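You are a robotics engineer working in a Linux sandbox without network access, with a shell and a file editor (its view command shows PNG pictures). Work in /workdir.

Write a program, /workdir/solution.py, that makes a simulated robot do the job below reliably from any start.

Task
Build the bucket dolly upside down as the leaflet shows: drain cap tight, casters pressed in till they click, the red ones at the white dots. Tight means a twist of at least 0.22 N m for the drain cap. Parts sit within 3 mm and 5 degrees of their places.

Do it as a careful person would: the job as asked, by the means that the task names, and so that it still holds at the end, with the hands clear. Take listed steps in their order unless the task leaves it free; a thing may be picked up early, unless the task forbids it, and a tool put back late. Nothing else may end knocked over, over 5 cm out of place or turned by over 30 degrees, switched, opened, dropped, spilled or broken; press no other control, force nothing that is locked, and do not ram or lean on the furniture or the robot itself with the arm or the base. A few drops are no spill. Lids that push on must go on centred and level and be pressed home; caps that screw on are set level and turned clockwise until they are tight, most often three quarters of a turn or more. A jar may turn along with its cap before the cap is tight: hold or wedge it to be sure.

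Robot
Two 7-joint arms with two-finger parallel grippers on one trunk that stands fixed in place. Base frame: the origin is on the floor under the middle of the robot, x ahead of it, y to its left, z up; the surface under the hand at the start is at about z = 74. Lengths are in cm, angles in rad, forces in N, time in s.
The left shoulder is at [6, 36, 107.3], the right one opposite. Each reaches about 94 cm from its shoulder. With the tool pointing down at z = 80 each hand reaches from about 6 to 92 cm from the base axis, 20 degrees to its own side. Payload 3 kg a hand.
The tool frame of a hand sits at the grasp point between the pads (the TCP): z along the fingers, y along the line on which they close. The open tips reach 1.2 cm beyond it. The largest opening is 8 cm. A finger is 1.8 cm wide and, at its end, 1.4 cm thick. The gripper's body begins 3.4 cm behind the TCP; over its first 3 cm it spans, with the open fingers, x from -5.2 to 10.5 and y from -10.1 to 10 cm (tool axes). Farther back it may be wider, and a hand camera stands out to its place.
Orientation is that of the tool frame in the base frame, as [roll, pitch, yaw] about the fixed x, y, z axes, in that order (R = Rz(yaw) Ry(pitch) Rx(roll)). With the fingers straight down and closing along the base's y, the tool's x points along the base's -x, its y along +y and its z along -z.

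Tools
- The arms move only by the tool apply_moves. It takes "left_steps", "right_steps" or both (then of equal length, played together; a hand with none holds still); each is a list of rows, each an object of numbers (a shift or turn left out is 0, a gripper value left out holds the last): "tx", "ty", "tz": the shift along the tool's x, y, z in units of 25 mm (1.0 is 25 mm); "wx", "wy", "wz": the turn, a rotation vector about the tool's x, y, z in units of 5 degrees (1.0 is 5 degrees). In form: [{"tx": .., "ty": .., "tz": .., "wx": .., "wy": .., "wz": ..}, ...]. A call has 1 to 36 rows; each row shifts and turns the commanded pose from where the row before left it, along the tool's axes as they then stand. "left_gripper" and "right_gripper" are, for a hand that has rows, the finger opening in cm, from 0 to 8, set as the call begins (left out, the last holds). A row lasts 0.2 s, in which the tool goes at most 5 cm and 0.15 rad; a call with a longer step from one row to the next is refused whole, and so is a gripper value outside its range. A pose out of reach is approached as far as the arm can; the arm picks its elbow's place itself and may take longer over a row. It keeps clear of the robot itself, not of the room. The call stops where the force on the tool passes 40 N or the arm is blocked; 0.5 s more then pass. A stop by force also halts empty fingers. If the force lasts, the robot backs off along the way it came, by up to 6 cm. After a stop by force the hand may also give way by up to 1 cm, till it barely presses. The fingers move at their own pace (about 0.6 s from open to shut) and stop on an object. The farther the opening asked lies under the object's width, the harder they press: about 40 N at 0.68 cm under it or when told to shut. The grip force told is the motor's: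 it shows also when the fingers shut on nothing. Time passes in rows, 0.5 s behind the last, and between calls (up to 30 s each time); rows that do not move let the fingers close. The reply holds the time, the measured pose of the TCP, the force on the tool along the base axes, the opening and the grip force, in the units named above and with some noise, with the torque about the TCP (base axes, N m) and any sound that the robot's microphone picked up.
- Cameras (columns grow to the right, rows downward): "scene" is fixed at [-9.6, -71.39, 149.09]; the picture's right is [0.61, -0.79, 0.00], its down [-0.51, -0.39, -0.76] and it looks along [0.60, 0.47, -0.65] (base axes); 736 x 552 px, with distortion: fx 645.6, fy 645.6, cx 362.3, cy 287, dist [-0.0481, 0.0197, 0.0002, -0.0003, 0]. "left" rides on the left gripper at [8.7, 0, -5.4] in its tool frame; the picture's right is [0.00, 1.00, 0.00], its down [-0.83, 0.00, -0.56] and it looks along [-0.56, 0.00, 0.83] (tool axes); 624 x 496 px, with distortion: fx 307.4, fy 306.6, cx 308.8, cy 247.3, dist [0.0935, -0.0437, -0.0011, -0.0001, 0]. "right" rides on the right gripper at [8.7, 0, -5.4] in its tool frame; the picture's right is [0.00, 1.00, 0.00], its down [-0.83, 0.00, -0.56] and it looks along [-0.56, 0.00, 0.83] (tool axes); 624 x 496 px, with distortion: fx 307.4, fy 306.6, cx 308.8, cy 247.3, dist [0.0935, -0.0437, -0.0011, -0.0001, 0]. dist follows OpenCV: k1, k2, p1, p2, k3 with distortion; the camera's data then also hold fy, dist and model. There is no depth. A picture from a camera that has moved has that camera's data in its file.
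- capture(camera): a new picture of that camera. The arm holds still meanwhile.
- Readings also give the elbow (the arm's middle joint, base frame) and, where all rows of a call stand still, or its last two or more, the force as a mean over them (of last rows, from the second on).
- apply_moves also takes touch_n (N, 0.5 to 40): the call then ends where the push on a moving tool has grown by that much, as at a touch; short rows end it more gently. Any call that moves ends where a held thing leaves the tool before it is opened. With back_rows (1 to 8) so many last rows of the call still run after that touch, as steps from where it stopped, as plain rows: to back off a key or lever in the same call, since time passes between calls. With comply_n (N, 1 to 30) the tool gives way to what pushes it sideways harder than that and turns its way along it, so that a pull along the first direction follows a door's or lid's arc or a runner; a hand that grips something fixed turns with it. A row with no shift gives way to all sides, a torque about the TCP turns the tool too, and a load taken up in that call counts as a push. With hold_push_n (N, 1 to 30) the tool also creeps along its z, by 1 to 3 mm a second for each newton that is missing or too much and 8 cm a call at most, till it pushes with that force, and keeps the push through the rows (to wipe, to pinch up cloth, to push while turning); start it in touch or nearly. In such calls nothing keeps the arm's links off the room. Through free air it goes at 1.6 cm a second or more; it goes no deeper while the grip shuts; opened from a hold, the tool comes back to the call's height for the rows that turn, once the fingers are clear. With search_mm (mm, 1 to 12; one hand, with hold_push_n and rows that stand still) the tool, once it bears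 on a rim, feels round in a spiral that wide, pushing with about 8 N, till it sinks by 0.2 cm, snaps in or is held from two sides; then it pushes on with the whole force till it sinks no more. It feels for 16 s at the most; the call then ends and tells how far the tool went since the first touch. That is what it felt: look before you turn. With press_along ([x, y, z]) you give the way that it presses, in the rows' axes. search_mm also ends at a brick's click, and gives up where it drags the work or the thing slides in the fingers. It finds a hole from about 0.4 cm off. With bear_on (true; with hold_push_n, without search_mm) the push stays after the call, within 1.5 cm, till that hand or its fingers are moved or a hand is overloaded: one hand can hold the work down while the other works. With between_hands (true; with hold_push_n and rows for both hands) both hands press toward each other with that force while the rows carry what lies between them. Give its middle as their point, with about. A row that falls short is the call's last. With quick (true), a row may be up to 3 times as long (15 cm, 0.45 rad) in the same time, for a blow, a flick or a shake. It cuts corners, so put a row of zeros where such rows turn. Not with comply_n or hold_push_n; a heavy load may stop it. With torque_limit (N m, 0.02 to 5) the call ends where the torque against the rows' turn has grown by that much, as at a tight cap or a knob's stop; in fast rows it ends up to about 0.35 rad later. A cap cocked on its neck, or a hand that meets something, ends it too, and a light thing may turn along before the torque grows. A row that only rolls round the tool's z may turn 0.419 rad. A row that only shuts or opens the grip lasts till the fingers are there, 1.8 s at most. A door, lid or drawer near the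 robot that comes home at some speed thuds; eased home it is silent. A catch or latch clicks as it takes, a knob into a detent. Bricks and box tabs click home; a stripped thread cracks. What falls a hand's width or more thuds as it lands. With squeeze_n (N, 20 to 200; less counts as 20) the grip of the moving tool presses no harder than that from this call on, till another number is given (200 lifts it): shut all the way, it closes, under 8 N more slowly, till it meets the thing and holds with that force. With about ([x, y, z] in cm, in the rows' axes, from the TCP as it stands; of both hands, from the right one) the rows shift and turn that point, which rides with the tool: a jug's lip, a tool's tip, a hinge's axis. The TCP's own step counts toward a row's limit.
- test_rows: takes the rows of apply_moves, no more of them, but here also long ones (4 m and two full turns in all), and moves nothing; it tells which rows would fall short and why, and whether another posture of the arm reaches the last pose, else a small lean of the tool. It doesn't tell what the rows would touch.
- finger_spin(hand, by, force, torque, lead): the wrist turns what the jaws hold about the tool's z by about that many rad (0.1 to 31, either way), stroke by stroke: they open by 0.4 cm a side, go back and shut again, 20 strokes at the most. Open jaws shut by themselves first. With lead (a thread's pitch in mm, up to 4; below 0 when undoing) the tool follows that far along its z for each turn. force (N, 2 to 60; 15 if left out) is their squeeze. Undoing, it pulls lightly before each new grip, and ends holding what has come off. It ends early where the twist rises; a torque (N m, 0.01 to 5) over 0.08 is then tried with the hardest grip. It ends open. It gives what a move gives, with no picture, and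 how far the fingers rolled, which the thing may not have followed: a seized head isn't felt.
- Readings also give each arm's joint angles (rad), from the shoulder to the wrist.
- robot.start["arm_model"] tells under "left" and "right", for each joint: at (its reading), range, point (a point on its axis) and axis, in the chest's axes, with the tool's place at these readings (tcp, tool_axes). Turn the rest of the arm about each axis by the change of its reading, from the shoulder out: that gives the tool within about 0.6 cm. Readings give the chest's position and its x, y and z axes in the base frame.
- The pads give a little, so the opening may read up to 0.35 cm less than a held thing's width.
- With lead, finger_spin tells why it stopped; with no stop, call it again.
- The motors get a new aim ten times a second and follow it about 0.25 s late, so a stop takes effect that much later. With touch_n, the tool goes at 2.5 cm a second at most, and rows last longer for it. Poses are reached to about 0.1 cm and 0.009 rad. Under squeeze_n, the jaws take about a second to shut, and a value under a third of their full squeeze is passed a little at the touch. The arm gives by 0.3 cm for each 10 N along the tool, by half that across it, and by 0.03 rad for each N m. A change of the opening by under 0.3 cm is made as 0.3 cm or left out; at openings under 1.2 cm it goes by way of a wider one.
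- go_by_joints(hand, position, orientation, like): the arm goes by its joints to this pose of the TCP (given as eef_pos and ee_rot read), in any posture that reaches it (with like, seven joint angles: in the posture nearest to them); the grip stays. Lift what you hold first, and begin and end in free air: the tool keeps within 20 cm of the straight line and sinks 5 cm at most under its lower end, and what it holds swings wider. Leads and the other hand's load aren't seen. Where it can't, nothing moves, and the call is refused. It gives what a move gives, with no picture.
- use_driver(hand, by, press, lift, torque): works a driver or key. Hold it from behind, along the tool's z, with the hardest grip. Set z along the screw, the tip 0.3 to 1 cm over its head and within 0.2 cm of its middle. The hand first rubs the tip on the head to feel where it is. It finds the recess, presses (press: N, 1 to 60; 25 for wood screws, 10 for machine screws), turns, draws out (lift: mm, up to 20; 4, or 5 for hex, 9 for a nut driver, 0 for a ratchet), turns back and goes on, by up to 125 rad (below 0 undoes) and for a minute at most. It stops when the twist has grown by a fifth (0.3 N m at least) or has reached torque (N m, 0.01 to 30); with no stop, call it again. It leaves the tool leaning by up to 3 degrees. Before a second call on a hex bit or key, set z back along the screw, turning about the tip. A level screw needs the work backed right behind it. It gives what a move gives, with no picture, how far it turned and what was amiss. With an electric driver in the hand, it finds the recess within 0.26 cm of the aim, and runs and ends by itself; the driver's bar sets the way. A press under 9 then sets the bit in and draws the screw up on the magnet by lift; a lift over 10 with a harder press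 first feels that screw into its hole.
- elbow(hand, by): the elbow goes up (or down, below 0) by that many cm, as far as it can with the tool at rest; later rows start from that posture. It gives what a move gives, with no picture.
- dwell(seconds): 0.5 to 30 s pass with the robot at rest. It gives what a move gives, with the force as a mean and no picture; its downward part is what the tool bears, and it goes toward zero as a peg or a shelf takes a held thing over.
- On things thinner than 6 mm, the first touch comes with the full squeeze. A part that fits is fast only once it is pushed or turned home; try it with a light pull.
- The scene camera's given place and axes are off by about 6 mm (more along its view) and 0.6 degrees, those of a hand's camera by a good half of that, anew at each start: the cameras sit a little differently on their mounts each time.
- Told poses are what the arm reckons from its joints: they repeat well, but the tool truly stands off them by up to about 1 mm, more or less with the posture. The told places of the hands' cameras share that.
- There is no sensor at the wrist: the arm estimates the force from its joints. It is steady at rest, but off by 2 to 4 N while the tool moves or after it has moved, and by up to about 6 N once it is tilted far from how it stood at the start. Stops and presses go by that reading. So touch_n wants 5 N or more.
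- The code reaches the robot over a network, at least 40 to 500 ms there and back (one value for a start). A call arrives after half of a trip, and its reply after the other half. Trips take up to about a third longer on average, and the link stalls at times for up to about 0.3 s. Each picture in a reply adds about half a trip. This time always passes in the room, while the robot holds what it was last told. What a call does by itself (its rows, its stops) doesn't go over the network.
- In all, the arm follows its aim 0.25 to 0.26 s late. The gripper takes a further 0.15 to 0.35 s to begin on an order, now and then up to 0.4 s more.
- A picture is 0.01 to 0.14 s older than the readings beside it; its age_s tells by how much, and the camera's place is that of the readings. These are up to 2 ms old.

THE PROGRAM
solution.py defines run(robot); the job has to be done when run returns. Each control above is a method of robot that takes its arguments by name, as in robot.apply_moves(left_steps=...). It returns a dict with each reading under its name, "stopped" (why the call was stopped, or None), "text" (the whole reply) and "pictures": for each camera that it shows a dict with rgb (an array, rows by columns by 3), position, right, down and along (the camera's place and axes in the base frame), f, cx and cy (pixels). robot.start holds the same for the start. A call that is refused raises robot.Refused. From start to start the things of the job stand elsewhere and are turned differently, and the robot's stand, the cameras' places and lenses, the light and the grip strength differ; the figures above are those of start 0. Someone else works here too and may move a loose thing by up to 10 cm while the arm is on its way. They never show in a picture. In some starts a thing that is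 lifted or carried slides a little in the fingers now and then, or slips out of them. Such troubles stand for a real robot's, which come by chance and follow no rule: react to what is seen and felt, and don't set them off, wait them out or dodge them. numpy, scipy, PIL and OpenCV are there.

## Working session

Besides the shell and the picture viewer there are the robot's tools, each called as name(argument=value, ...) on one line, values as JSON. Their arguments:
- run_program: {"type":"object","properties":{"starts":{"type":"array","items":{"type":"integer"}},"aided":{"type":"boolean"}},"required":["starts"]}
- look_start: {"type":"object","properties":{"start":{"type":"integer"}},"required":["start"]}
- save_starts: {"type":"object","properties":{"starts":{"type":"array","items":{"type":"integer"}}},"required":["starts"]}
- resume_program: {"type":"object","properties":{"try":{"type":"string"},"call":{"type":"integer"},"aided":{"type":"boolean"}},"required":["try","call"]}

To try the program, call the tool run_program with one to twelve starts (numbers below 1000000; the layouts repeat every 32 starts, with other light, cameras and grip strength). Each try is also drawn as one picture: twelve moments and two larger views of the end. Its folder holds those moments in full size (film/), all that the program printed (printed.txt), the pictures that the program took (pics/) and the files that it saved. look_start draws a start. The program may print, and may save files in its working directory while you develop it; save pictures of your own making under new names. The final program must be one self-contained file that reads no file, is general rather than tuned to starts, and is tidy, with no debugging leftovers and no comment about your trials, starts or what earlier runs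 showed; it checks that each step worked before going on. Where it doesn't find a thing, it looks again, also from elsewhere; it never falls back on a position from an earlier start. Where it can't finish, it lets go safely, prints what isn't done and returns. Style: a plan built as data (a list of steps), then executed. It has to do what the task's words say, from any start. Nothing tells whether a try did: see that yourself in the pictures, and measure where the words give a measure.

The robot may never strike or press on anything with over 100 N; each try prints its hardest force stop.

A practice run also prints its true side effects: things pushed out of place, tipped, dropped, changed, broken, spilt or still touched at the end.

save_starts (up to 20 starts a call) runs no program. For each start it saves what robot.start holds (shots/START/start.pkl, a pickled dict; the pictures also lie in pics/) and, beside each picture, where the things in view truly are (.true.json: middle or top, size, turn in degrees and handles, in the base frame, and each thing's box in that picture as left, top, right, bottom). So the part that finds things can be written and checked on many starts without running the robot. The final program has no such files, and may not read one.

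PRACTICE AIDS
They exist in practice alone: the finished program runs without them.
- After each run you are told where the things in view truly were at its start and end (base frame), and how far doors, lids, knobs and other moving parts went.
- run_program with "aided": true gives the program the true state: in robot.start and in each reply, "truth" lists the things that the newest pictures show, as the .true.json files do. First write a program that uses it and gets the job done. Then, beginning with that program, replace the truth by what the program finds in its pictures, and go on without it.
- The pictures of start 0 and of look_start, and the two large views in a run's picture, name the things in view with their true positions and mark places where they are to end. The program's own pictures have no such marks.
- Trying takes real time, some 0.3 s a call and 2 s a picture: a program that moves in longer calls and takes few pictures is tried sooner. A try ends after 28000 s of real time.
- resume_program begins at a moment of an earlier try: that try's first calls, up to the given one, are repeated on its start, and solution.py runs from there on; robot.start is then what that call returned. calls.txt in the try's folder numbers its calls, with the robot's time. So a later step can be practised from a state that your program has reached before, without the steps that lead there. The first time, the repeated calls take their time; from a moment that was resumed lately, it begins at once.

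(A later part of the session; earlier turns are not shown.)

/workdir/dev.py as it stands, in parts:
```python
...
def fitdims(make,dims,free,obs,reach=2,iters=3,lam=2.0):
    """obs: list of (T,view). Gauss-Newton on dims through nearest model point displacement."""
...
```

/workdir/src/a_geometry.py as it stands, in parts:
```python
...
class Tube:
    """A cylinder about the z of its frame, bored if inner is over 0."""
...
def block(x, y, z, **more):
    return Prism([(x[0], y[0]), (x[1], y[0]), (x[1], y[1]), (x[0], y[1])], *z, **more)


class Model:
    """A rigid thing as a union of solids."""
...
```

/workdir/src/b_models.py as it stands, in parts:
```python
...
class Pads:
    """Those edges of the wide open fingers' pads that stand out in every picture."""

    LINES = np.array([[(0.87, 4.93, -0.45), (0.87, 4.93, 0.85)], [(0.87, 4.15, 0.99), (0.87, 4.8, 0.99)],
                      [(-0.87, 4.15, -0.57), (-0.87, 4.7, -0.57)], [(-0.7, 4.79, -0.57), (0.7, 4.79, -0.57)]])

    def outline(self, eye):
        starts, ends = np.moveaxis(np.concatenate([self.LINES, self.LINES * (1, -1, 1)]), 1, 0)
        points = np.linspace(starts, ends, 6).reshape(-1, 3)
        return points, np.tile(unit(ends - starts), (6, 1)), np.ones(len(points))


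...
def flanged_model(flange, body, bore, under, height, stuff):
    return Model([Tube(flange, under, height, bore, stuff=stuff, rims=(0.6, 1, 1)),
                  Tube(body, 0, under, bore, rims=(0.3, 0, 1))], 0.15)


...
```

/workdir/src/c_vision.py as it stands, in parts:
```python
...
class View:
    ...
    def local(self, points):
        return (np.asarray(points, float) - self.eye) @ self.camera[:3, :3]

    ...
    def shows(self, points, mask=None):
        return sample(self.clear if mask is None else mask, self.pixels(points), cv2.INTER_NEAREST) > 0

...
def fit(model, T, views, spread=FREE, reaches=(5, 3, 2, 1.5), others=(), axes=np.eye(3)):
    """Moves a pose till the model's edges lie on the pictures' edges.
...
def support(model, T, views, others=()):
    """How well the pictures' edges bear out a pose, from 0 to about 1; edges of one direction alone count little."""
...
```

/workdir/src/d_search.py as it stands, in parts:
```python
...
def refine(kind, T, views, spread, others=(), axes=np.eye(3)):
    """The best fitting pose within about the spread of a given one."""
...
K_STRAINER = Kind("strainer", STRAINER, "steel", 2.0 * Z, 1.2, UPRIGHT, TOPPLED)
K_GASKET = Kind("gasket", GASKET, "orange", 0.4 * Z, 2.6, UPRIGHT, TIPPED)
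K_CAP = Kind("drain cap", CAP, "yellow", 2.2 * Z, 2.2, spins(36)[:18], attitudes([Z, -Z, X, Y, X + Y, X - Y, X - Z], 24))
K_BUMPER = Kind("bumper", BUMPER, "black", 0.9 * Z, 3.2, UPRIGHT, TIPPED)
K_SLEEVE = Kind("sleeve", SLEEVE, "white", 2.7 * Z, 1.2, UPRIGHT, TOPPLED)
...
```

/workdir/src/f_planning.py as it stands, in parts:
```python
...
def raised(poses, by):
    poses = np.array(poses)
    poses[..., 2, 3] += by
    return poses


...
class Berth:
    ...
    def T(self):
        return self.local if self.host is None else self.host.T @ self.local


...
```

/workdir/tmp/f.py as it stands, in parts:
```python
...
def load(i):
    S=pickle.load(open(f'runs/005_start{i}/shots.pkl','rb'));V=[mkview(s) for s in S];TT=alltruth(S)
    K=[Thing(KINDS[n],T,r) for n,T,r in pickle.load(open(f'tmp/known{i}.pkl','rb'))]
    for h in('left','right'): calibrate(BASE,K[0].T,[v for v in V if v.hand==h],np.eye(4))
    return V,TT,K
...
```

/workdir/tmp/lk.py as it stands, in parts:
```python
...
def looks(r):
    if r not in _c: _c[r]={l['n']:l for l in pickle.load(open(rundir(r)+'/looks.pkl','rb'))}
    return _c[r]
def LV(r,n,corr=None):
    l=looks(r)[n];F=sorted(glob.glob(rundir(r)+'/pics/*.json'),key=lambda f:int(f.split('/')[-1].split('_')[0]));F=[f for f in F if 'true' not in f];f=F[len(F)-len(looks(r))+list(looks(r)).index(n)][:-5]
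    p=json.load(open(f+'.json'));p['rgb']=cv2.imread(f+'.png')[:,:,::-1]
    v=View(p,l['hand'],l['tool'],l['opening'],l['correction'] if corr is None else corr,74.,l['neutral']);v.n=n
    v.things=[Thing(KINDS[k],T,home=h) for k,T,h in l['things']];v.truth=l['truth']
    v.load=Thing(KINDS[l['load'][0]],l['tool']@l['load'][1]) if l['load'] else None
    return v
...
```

```bash
cd /workdir; sed -i 's/(0.87, 4.15, 0.99), (0.87, 4.8, 0.99)/(0.87, 4.15, 0.96), (0.87, 4.8, 0.96)/; s/-0\.57)/-0.55)/g' src/b_models.py
cat > tmp/dims2.py <<'E'
import sys; sys.path.insert(0,'/workdir/tmp')
from lk import *
OFF=pickle.load(open('tmp/off.pkl','rb'))
ring=lambda o,i,h:Model([Tube(o,0,h,i)],.2)
fl=lambda f,b,i,u,h:flanged_model(f,b,i,u,h,'x')
cap=lambda r,h,l,w,t:Model([Tube(r,0,h,rims=(1,.7,1)),block((-l,l),(-w,w),(h,t),rims=(0,.7,.5))],.2)
SP={K_BUMPER:(ring,dict(o=2.7,i=1.8,h=1.6)),K_GASKET:(ring,dict(o=2.2,i=1.66,h=.8)),K_SLEEVE:(fl,dict(f=1.25,b=.8,i=.54,u=2.25,h=3.)),K_STRAINER:(fl,dict(f=1.3,b=.9,i=.8,u=1.6,h=2.3)),K_CAP:(cap,dict(r=2.1,h=2.78,l=1.75,w=.28,t=3.8))}
VV=[]
for R,lo in (('017_start0',44),('017_start2',136),('016_start0',44)):
    VV+=[(R,LV(R,n)) for n in looks(R) if n>lo and looks(R)[n]['tool'][2,3]<93]
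for kind,(mk,d) in SP.items():
  for hand in ('left','right'):
    obs=[]
    for R,v in VV:
        if v.hand!=hand: continue
        for t in v.things:
            if t.kind is kind and abs(t.T[2,3]-74)<.5 and t.T[2,2]>.99 and v.local(t.middle)[2]<22 and v.shows(t.points).mean()>.8:
                f=refine(kind,raised(t.T,74-t.T[2,3]),[v],(.4,.4,.001,1e-4,1e-4,.2))
                if f.rating>.45: obs.append([raised(f.T,74-f.T[2,3]),v])
    obs=obs[:25]
    if not obs: continue
    dd=dict(d)
    for it in range(4):
        dd,r=fitdims(mk,dd,list(dd),obs,2,1);m=mk(**dd)
        for o in obs: o[0]=fit(m,o[0],[o[1]],(3,3,.0005,1e-4,1e-4,.5),(2,1.5))
    print(kind.name,hand,len(obs),dd,round(r,2),np.mean([support(kind.model,T,[v]) for T,v in obs]).round(2),np.mean([support(m,T,[v]) for T,v in obs]).round(2))
E
OMP_NUM_THREADS=1 python3 tmp/dims2.py
```

```text
bumper left 1 {'o': 2.69, 'i': 1.821, 'h': 1.547} 0.29 0.65 0.75
bumper right 21 {'o': 2.703, 'i': 1.784, 'h': 1.486} 0.26 0.61 0.73
gasket right 6 {'o': 2.181, 'i': 1.692, 'h': 0.787} 0.3 0.76 0.79
sleeve left 2 {'f': 1.253, 'b': 0.816, 'i': 0.496, 'u': 2.279, 'h': 2.984} 0.3 0.66 0.67
sleeve right 25 {'f': 1.243, 'b': 0.809, 'i': 0.521, 'u': 2.277, 'h': 2.982} 0.31 0.68 0.71
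strainer right 4 {'f': 1.306, 'b': 0.966, 'i': 0.857, 'u': 1.512, 'h': 2.31} 0.28 0.54 0.63
drain cap right 7 {'r': 2.091, 'h': 2.672, 'l': 1.757, 'w': 0.29, 't': 3.675} 0.33 0.58 0.74
```

```bash
cd /workdir && wc -l src/* && cat build.sh && cat tmp/trace.py
```

```text
   219 src/a_geometry.py
   110 src/b_models.py
   250 src/c_vision.py
   318 src/d_search.py
   141 src/e_robot.py
   286 src/f_planning.py
   268 src/g_cell.py
   431 src/h_skills.py
  2023 total
#!/bin/bash
# ./build.sh            final program
# ./build.sh dev [statefile|-] [stop task]   with trace
cd /workdir
cat src/*.py > solution.py
if [ "$1" = dev ]; then
python3 - "$2" "$3" >> solution.py <<'P'
import sys
f=sys.argv[1]
print('RESUME =',repr(open(f,'rb').read()) if f not in('','-') else None); print('STOP =',repr(sys.argv[2]))
P
cat tmp/trace.py >> solution.py
fi
python3 -m pyflakes solution.py 2>/dev/null | head; python3 -m py_compile solution.py


# ---- development trace
import pickle, time, traceback, json
np.set_printoptions(precision=2, suppress=True, linewidth=220)
_log = open('log.txt', 'w'); _S = dict(n=0, cell=None, depth=0, looks=[], truth=[], t0=time.time())
def L(*a): print(f"{_S['n']:4d}", ' ' * _S['depth'], *a, file=_log, flush=True)
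def fmt(T): return f"{T[:3,3].round(2).tolist()} up{T[:3,2].round(2).tolist()} yaw{np.degrees(np.arctan2(T[1,0],T[0,0])):.1f}"
NAMES={'bumper':'rubber bumper','sleeve':'caster sleeve','strainer':'drain strainer','gasket':'drain gasket','drain cap':'drain cap','grey caster':'plain caster','red caster':'braked caster','base':'base'}
def terr(kind, T):
    c = apply(T, kind.model.middle)
    tr = [t for t in _S['truth'] if NAMES.get(kind.name, '?') in t['name']]
    if not tr: return ''
    t = min(tr, key=lambda t: np.linalg.norm(c - t['centre']))
    if kind in CASTERS: P = apply(T, kind.model.points); c = (P.min(0) + P.max(0)) / 2; c = apply(T, kind.model.middle)
    return f"TRUTH d{(c - t['centre']).round(2).tolist()} tilt{t['tilt']} yaw{t['yaw']}" if np.linalg.norm(c - t['centre']) < 12 else ''
_call = Cell.call
def call(self, name, **k):
    _S['cell'] = self; _S['n'] += 1
    r = _call(self, name, **k)
    if name == 'capture':
        _S['truth'] = r.get('truth') or []
        return r
    h = 'left' if 'left_steps' in k or k.get('hand') == 'left' else 'right'
    txt = ';'.join(l for l in r['text'].split('\n') if not l.startswith(('left_', 'right_', 'chest', 'time', 'stops so', 'left joints', 'right joints')))
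    opts = {a: (round(b, 2) if isinstance(b, float) else b) for a, b in k.items() if not a.endswith('steps') and a != 'press_along'}
    L(f". {h[0]}{len(k.get(h+'_steps', []))}", opts or '', f"p{r[h+'_eef_pos']} F{r[h+'_ft_force']} Mz{r[h+'_moment'][2]} w{r[h+'_gripper_width']} t{r['time']}", f"q{np.round(r[h+'_joint angles'],1).tolist()}".replace(' ','') if len(k.get(h+'_steps', [])) > 2 and 'touch_n' not in k else '', txt.replace('the force on the tool changed by as much as was asked','TOUCH').split('; the commanded')[0][:200], ' '.join(l for l in r['text'].split('\n') if 'heard' in l))
    return r
Cell.call = call
_look = Arm.look
def look(self):
    v = _look(self)
    _S['looks'].append(dict(n=_S['n'], hand=self.side, tool=self.tool, opening=self.opening, correction=self.correction, neutral=self.neutral, truth=_S['truth'],
        load=(self.load.kind.name, self.inside) if self.load else None, things=[(t.kind.name, t.T, t.home) for t in self.cell.things]))
    pickle.dump(_S['looks'], open('looks.pkl', 'wb'))
    v.n = _S['n']; L('look', self.side, self.tool[:3, 3].round(1))
    return v
Arm.look = look
def wrap(owner, name, before=None, after=None):
    f = getattr(owner, name) if owner else globals()[name]
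    def g(*a, **k):
        if before: L(f"{name}:", before(*a, **k))
        _S['depth'] += 1
        try: r = f(*a, **k)
        except Mishap as m:
            if not getattr(m, 'told', 0): L('MISHAP', m); m.told = 1
            raise
        finally: _S['depth'] -= 1
        if after: L(f"{name} =", after(r, *a, **k))
        return r
    setattr(owner, name, g) if owner else globals().__setitem__(name, g)
    return f, g
th = lambda t: f"{t.kind.name} r{t.rating:.2f} {fmt(t.T)} {terr(t.kind, t.T)}" if t else None
lean = lambda T: int(np.degrees(np.arccos(-T[2, 2].clip(-1, 1))))
mv = lambda m: f"{m.thing.kind.name} at {m.thing.middle.round(1)} {m.arm.side} cost {m.cost:.1f} w{m.width:.2f}/{m.wide:.2f} lean {lean(m.thing.T @ m.grasp)},{lean(m.berth.T @ m.goal)} -> {m.berth.host.kind.name if m.berth.host else 'table'} {m.berth.T[:3,3].round(1)}"
wrap(None, 'refine', after=lambda r, kind, T, *a, **k: f'base {r.rating:.2f} {r.T[:2,3]}' if kind is K_BASE else th(r) + f" moved {(r.T - T)[:3,3].round(2)} {np.degrees(turn_vector(r.T[:3,:3] @ T[:3,:3].T)).round(1)}")
wrap(None, 'find_all', after=lambda r, kind, *a, **k: f"{kind.name} " + ' '.join(f"{t.middle.round(0)}r{t.rating:.2f}" for t in r))
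wrap(None, 'calibrate', after=lambda r, m, T, views, *a: f"{fmt(r[0])} C{r[1][:3,3].round(2)} {np.degrees(turn_vector(r[1][:3,:3])).round(2)} {np.array([support(m, r[0], [v]) for v in views])}")
wrap(Cell, 'find_floor', after=lambda r, *a: th(r)); wrap(Cell, 'find_leaflet', after=lambda r, *a: th(r))
def _b(c, floor, views): _S['T'] = floor.T; return floor.kind.name
wrap(Cell, 'refit', after=lambda r, c, floor, views: f"{fmt(floor.T)} s{support(floor.kind.model, floor.T, views, [t.solid for t in c.things if t.berth] + [(a.load.kind.model, a.held) for a in c.arms if a.load]):.2f}")
wrap(Cell, 'locate', after=lambda r, c, t, v: f"{r} {th(t)}")
wrap(Cell, 'examine', before=lambda c, t: th(t), after=lambda r, *a: th(r))
wrap(Cell, 'seek', before=lambda c, kinds: [(k.name, c.missing(k)) for k in kinds])
wrap(None, 'sighted', before=lambda c, m: mv(m), after=lambda r, *a: r)
for _n in ('take', 'enter', 'set_down'): wrap(None, _n, before=lambda *a: '')
wrap(None, 'tamp', before=lambda *a: '', after=lambda r, *a: r); wrap(None, 'put_away', before=lambda *a: '')
def _b(arm, views): _S['in'] = arm.inside; return ''
wrap(None, 'regard_load', before=_b, after=lambda r, arm, v: f"in tool: d{(apply(arm.inside, arm.load.kind.model.middle) - apply(_S['in'], arm.load.kind.model.middle)).round(2)} {np.degrees(turn_vector(arm.inside[:3,:3] @ _S['in'][:3,:3].T)).round(1)}")
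wrap(None, 'aim', after=lambda r, *a: fmt(r))
wrap(None, 'seated', after=lambda r, *a: r)
_fit = fit
def fit(model, T, views, *a, **k):
    import sys
    r = _fit(model, T, views, *a, **k); who = sys._getframe(1).f_code.co_name
    if who in ('seated', 'regard_load'):
        kind = [q for q in STOCK if q.model is model][0]; o = a[2] if len(a) > 2 else ()
        L('snug', f"r{rated(kind, r, views, o).rating:.2f} moved {(r - T)[:3,3].round(2)} yaw {np.degrees(turn_vector(r[:3,:3] @ T[:3,:3].T))[2]:.1f}", terr(kind, r), 'PRIOR', terr(kind, T)[6:28])
    return r
wrap(None, 'run_down', after=lambda r, *a: r); wrap(None, 'tighten', after=lambda r, *a: r)
def _step(c, s):
    pickle.dump(dict(n=_S['n'], task=s.task, things=[(t.kind.name, t.T, t.rating, t.berth.local if t.berth else None, t.home) for t in c.things], arms=[(a.correction, a.neutral) for a in c.arms]), open(f"state{_S['n']:04d}.pkl", 'wb'))
    return f"===== {s.task}  real {time.time() - _S['t0']:.0f}s cpu {time.process_time():.0f}s"
wrap(None, 'carry_out', before=_step)
wrap(None, 'lay_out', before=lambda c: '=====')
_run = run
def run(robot):
    try:
        if RESUME:
            st = pickle.loads(RESUME); _S['n'] = st['n']
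            kinds = {k.name: k for k in FLOORS + (K_LEAFLET,) + tuple(STOCK)}
            def bearings(cell):
                cell.things = [Thing(kinds[n], T, r, b, home) for n, T, r, b, home in st['things']]
                cell.base = cell.things[0]
                for t in cell.things: t.berth = None if t.berth is None else Berth(t.berth, cell.base)
                for a, (c, n) in zip(cell.arms, st['arms']): a.correction, a.neutral = c, n
            globals()['get_bearings'] = bearings; globals()['lay_out'] = lambda c: None
            _persist = persist; skip = [s.task for s in PLAN[:[s.task for s in PLAN].index(st['task'])]]
            globals()['persist'] = lambda c, n, f, *a: True if a and a[0].task in skip else _persist(c, n, f, *a)
        if STOP:
            _co = carry_out
            def co(c, s):
                if s.task.startswith(STOP): raise SystemError('stop')
                return _co(c, s)
            globals()['carry_out'] = co
        _run(robot)
    except Exception:
        L(traceback.format_exc()); print(traceback.format_exc()[-900:])
    L(f"end real {time.time() - _S['t0']:.0f}s cpu {time.process_time():.0f}s")
```

```bash
cd /workdir && cat src/a_geometry.py src/b_models.py
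```

```text
import itertools
from dataclasses import dataclass
from functools import cache, cached_property, partial

import cv2
import numpy as np
from scipy import ndimage
from scipy.spatial.transform import Rotation

# ------------------------------------------------------------------ poses (4 x 4, lengths in cm)

X, Y, Z = np.eye(3)


def unit(v):
    v = np.asarray(v, float)
    return v / np.maximum(np.linalg.norm(v, axis=-1, keepdims=True), 1e-12)


def turn(vector):
    return Rotation.from_rotvec(vector).as_matrix()


def turn_vector(R):
    return Rotation.from_matrix(R).as_rotvec()


def pose(p=(0, 0, 0), R=None):
    T = np.eye(4)
    T[:3, 3] = p
    if R is not None:
        T[:3, :3] = R
    return T


def inverse(T):
    return pose(-T[:3, :3].T @ T[:3, 3], T[:3, :3].T)


def apply(T, points):
    return np.asarray(points, float) @ T[:3, :3].T + T[:3, 3]


def shifted(T, by):
    return pose(T[:3, 3] + by, T[:3, :3])


def angle_between(a, b):
    return float(np.arccos(np.clip(unit(a) @ unit(b), -1, 1)))


def aligning(a, b):
    """The smallest rotation that takes direction a to direction b."""
    axis = np.cross(a, b)
    if np.linalg.norm(axis) < 1e-6:
        axis = np.cross(a, X if abs(a[0]) < 0.9 else Y)
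    return turn(unit(axis) * angle_between(a, b))


def around(count):
    a = np.arange(count) * 2 * np.pi / count
    return np.stack([np.cos(a), np.sin(a), 0 * a], 1)


# ------------------------------------------------------------------ solids and models

SKIN = 0.015  # solids are taken this much smaller when they hide things, so none hides its own rim


def slab(start, way, low, high):
    """The stretch of t over which start + t * way lies between low and high."""
    way = np.where(np.abs(way) < 1e-9, 1e-9, way)
    a, b = (low - start) / way, (high - start) / way
    return np.minimum(a, b), np.maximum(a, b)


class Tube:
    """A cylinder about the z of its frame, bored if inner is over 0."""

    def __init__(self, outer, low, high, inner=0.0, frame=None, stuff=None, rims=(1, 1, 1)):
        self.outer, self.low, self.high, self.inner = outer, low, high, inner
        self.frame = pose() if frame is None else frame
        self.back = inverse(self.frame)
        self.stuff, self.rims = stuff, rims  # rims: weights of the low rim, the high rim, the sides

    def edges(self, eye, spacing):
        found = []
        for radius in filter(None, (self.outer, self.inner)):
            ring = around(max(10, int(2 * np.pi * radius / spacing)))
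            for height, weight in zip((self.low, self.high), self.rims):
                if weight:
                    found.append((ring * radius + height * Z, np.cross(Z, ring), weight))
        far = np.hypot(eye[0], eye[1])
        if far > self.outer and self.rims[2]:
            count = max(1, int((self.high - self.low) / spacing))
            heights = self.low + (np.arange(count) + 0.5) / count * (self.high - self.low)
            for side in (-1, 1):
                a = np.arctan2(eye[1], eye[0]) + side * np.arccos(self.outer / far)
                foot = self.outer * np.array([np.cos(a), np.sin(a), 0])
                found.append((foot + heights[:, None] * Z, np.tile(Z, (count, 1)), self.rims[2]))
        return found

    def crossed(self, start, way):
        """How long the rays run inside the solid."""
        a = np.maximum(way[:, 0] ** 2 + way[:, 1] ** 2, 1e-12)
        middle = -(start[:, 0] * way[:, 0] + start[:, 1] * way[:, 1]) / a
        closest = start[:, 0] ** 2 + start[:, 1] ** 2 - a * middle ** 2
        first, last = slab(start[:, 2], way[:, 2], self.low + SKIN, self.high - SKIN)
        first = np.maximum(first, 0)

        def within(radius):
            half = np.sqrt(np.maximum(radius ** 2 - closest, 0) / a)
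            return np.maximum(np.minimum(last, middle + half) - np.maximum(first, middle - half), 0)

        return within(self.outer - SKIN) - (within(self.inner + SKIN) if self.inner else 0)

    def distance(self, p):
        r = np.hypot(p[..., 0], p[..., 1])
        side = np.maximum(r - self.outer, self.inner - r) if self.inner else r - self.outer
        return box_distance(side, np.maximum(self.low - p[..., 2], p[..., 2] - self.high))

    def hull(self):
        return np.vstack([around(20) * self.outer + h * Z for h in (self.low, self.high)])

    def surface(self, spacing):
        found = []
        for radius in np.linspace(self.outer, self.inner, 2 + int((self.outer - self.inner) / spacing)):
            ring = around(max(1, int(np.ceil(2 * np.pi * radius / spacing)))) * radius
            steps = int((self.high - self.low) / spacing) if radius == self.outer else 0
            found += [ring + h * Z for h in np.linspace(self.low, self.high, 2 + steps)]
        return np.vstack(found)


class Prism:
    """A convex polygon (anticlockwise) drawn out along the z of its frame."""

    def __init__(self, corners, low, high, frame=None, stuff=None, rims=(1, 1, 1)):
        self.corners = np.c_[np.array(corners, float), np.zeros(len(corners))]
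        self.low, self.high = low, high
        self.frame = pose() if frame is None else frame
        self.back = inverse(self.frame)
        self.stuff, self.rims = stuff, rims
        self.sides = np.roll(self.corners, -1, 0) - self.corners
        self.normals = unit(np.cross(self.sides, Z))
        self.offsets = np.sum(self.normals * self.corners, 1)

    def edges(self, eye, spacing):
        found = []
        for corner, side in zip(self.corners, self.sides):
            lines = ((corner + self.low * Z, side), (corner + self.high * Z, side),
                     (corner + self.low * Z, (self.high - self.low) * Z))
            for (start, way), weight in zip(lines, self.rims):
                count = int(np.linalg.norm(way) / spacing)
                if weight and count:
                    steps = (np.arange(count)[:, None] + 0.5) / count
                    found.append((start + steps * way, np.tile(unit(way), (count, 1)), weight))
        return found

    def crossed(self, start, way):
        first, last = slab(start[:, 2], way[:, 2], self.low + SKIN, self.high - SKIN)
        enter, leave = slab(start @ self.normals.T, way @ self.normals.T, -1e4, self.offsets - SKIN)
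        first = np.maximum(np.maximum(first, 0), enter.max(1))
        return np.maximum(np.minimum(last, leave.min(1)) - first, 0)

    def distance(self, p):
        side = (p @ self.normals.T - self.offsets).max(-1)
        return box_distance(side, np.maximum(self.low - p[..., 2], p[..., 2] - self.high))

    def hull(self):
        return np.vstack([self.corners + h * Z for h in (self.low, self.high)])

    def surface(self, spacing):
        rim = np.vstack([c + s * np.linspace(0, 1, 1 + int(np.linalg.norm(s) / spacing), False)[:, None]
                         for c, s in zip(self.corners, self.sides)])
        low, high = self.corners.min(0), self.corners.max(0)
        face = np.stack(np.meshgrid(*(np.arange(low[i] + spacing / 2, high[i], spacing) for i in (0, 1)), [0]), -1)
        face = face.reshape(-1, 3)
        face = face[(face @ self.normals.T < self.offsets).all(1)]
        heights = np.linspace(self.low, self.high, 2 + int((self.high - self.low) / spacing))
        return np.vstack([rim + h * Z for h in heights] + [face + self.low * Z, face + self.high * Z])


def box_distance(a, b):
    return np.where((a > 0) & (b > 0), np.hypot(a, b), np.maximum(a, b))


def block(x, y, z, **more):
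    return Prism([(x[0], y[0]), (x[1], y[0]), (x[1], y[1]), (x[0], y[1])], *z, **more)


class Model:
    """A rigid thing as a union of solids."""

    def __init__(self, solids, spacing=0.3):
        self.solids, self.spacing = solids, spacing
        self.points = self.surface(2 * spacing)
        self.middle = (self.points.min(0) + self.points.max(0)) / 2
        self.radius = np.linalg.norm(self.points - self.middle, axis=1).max()

    def surface(self, spacing):
        return np.vstack([apply(s.frame, s.surface(spacing)) for s in self.solids])

    def hides(self, points, eye):
        way = unit(eye - points)
        hidden = np.zeros(len(points), bool)
        for s in self.solids:
            hidden |= s.crossed(apply(s.back, points), way @ s.frame[:3, :3]) > SKIN
        return hidden

    def distance(self, points):
        return np.min([s.distance(apply(s.back, points)) for s in self.solids], 0)

    def outline(self, eye, coarse=1.0):
        """Points, tangents and weights of the edges that show from the eye (in the model's frame)."""
        found = [(apply(s.frame, p), t @ s.frame[:3, :3].T, np.full(len(p), w, float))
                 for s in self.solids for p, t, w in s.edges(apply(s.back, eye), self.spacing * coarse)]
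        points, tangents, weights = (np.concatenate(column) for column in zip(*found))
        shown = ~self.hides(points, eye) & (np.abs(np.sum(unit(eye - points) * tangents, 1)) < 0.95)
        return points[shown], tangents[shown], weights[shown]


# ------------------------------------------------------------------ the gripper (in the tool's frame)

CAMERA = np.array([8.7, 0, -5.4])
CAMERA_LEAN = 0.596  # between the tool's z and the camera's view
PAD = 0.3  # the pads' middle lies this far beyond the TCP
DOWN = np.diag([-1.0, 1.0, -1.0])


def finger_model(opening, margin=0.0):
    g, m = opening / 2, margin
    solids = []
    for side in (1, -1):
        frame = pose(R=np.stack([side * Y, Z, side * X], 1))
        tip = [(g - m, -0.6 - m), (g + 1.45 + m, -0.6 - m), (g + 1.4 + m, 1.15 + m), (g - m, 1.15 + m)]
        link = [(g + 1.7 - m, -2.3), (g + 2.65 + m, -2.3), (g + 1.5 + m, -0.6), (g + 0.8 - m, -0.6)]
        solids += [Prism(tip, -0.9 - m, 0.9 + m, frame), Prism(link, -1.0 - m, 1.0 + m, frame),
                   block((g + 1.0 - m, g + 2.65 + m), (-3.6, -2.3), (-1.05 - m, 1.05 + m), frame=frame)]
    return Model(solids, 0.25)


class Pads:
    """Those edges of the wide open fingers' pads that stand out in every picture."""

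    LINES = np.array([[(0.87, 4.93, -0.45), (0.87, 4.93, 0.85)], [(0.87, 4.15, 0.96), (0.87, 4.8, 0.96)],
                      [(-0.87, 4.15, -0.55), (-0.87, 4.7, -0.55)], [(-0.7, 4.79, -0.55), (0.7, 4.79, -0.55)]])

    def outline(self, eye):
        starts, ends = np.moveaxis(np.concatenate([self.LINES, self.LINES * (1, -1, 1)]), 1, 0)
        points = np.linspace(starts, ends, 6).reshape(-1, 3)
        return points, np.tile(unit(ends - starts), (6, 1)), np.ones(len(points))


PADS = Pads()
HAND = Model([
    block((-2.4, 2.4), (-10.2, 10.2), (-11, -3.4)),
    block((-3.2, 3.2), (-4, 4), (-11, -6)),
    block((-5.3, -2.4), (-1.7, 1.7), (-8.2, -4.3)),
    block((2.4, 7.5), (-0.6, 0.6), (-10, -6.5)),
    block((7.3, 11.5), (-1.5, 1.5), (-8.4, -4.4)),
    Tube(8.9, -16, -11.2),
    Tube(6.0, -27, -16),
], 0.7)

# ------------------------------------------------------------------ the things (z up, origin under their middle)

PLATE, SOCKET_TOP, SPIGOT_TOP = 3.45, 6.2, 5.55
SOCKETS = 14.2 * around(5)
BRAKED = (2, 3)  # the sockets with the white dots
DOTS = np.array([turn(Z * k * 2 * np.pi / 5) @ [9.78, side * 1.8, PLATE] for k in BRAKED for side in (-1, 1)])
CASTER_HOLES = [(x, y, 0.4) for x, y in ((-10, 5.5), (0, 5.5), (10, 5.5), (-5, -3.5), (5, -3.5))]
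SLEEVE_HOLES = [(x, 0, 0.3) for x in np.arange(-12.5, 13, 5)]
STEM, WHEEL = 2.4, np.array([1.49, 0, 6.39])


def base_model():
    solids = [Tube(14.05, 0, PLATE, stuff="green", rims=(0, 1, 0)),
              Tube(1.52, PLATE, SPIGOT_TOP, 0.99, rims=(0, 1, 0.5))]
    for k, socket in enumerate(SOCKETS):
        solids += [Tube(1.695, PLATE, SOCKET_TOP, 0.835, pose(socket), rims=(0, 1, 1)),
                   Tube(2.93, PLATE - 1, PLATE - 0.01, 0, pose(socket), rims=(0, 1, 0)),
                   block((4.45, 11), (-0.19, 0.19), (PLATE, PLATE + 0.76), frame=pose(R=turn(Z * k * 2 * np.pi / 5)),
                         rims=(0, 0.3, 0))]
    return Model(solids + [Tube(1.0, 0, 0.02, 0, pose(dot), rims=(0, 2, 0)) for dot in DOTS])


def flanged_model(flange, body, bore, under, height, stuff):
    return Model([Tube(flange, under, height, bore, stuff=stuff, rims=(0.6, 1, 1)),
                  Tube(body, 0, under, bore, rims=(0.3, 0, 1))], 0.15)


def caster_model(tyre, braked):
    side = pose(R=np.stack([X, Z, -Y], 1))
    axle = pose(WHEEL) @ side
    cheek = [(-1.21, 3.11), (2.17, 3.11), (2.28, 6.7), (1.49, 7.21), (0.63, 6.7), (-1.21, 3.38)]
    solids = [Tube(0.37, 0, 0.15, rims=(1, 0, 0)), Tube(0.5, 0.15, STEM, rims=(0, 0, 1)), Tube(1.46, STEM, 3.11),
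              block((-1.21, 2.17), (-1.38, 1.38), (3.11, 3.38), rims=(0.7, 0.2, 0)),
              Tube(2.5, -0.59, 0.59, 0, axle, tyre), Tube(2.19, -0.98, 0.98, 0, axle, tyre, (0.5, 0.5, 0)),
              Tube(1.37, -1.01, 1.01, 0, axle, "black", (2, 2, 0)), Tube(0.39, -1.5, 1.5, 0, axle, rims=(0.4, 0.4, 0.4)),
              Prism(cheek, 1.16, 1.38, side, rims=(0.3, 1, 0)), Prism(cheek, -1.38, -1.16, side, rims=(1, 0.3, 0))]
    if braked:
        solids.append(block((2.17, 4.54), (-0.93, 0.93), (3.18, 3.6), stuff="black"))
    return Model(solids, 0.2)


def rack_model(length, width, height, holes, radius):
    return Model([block((-length / 2, length / 2), (-width / 2, width / 2), (0, height), stuff="wood", rims=(0.5, 1, 0.5))]
                 + [Tube(radius, height, height + 0.02, 0, pose((x, y, 0)), rims=(0, 3, 0)) for x, y, _ in holes], 0.4)


def leaflet_model():
    board = pose(0.3 * Z, turn(-1.03 * Y))
    panels = [((0.8, 9.5), (-20.4, 0)), ((9.5, 18.4), (0, 10.2)), ((18.4, 27.3), (-10.2, 0)), ((9.5, 27.3), (-20.4, 20.4))]
    return Model([block((0, 30.5), (-21.3, 21.3), (-0.5, 0), frame=board, stuff="paper", rims=(0.3, 1, 0))]
                 + [block(up, across, (0, 0.02), frame=board, rims=(0, 0.4, 0)) for up, across in panels], 0.8)


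BASE = base_model()
STRAINER = flanged_model(1.3, 0.9, 0.8, 1.6, 2.3, "steel")
SLEEVE = flanged_model(1.25, 0.8, 0.54, 2.25, 3.0, "white")
GASKET = Model([Tube(2.2, 0, 0.8, 1.66, stuff="orange", rims=(0.7, 1, 1))], 0.2)
BUMPER = Model([Tube(2.7, 0, 1.6, 1.8, stuff="black")], 0.25)
CAP = Model([Tube(2.1, 0, 2.78, stuff="yellow", rims=(1, 0.7, 1)),
             block((-1.75, 1.75), (-0.28, 0.28), (2.78, 3.8), stuff="yellow", rims=(0, 0.7, 0.5))], 0.2)
RED_CASTER = caster_model("red", True)
GREY_CASTER = caster_model("tyre", False)
CASTER_RACK = rack_model(26, 17, 2.8, CASTER_HOLES, 0.52)
SLEEVE_RACK = rack_model(31, 4.8, 2.0, SLEEVE_HOLES, 0.84)
LEAFLET = leaflet_model()
```

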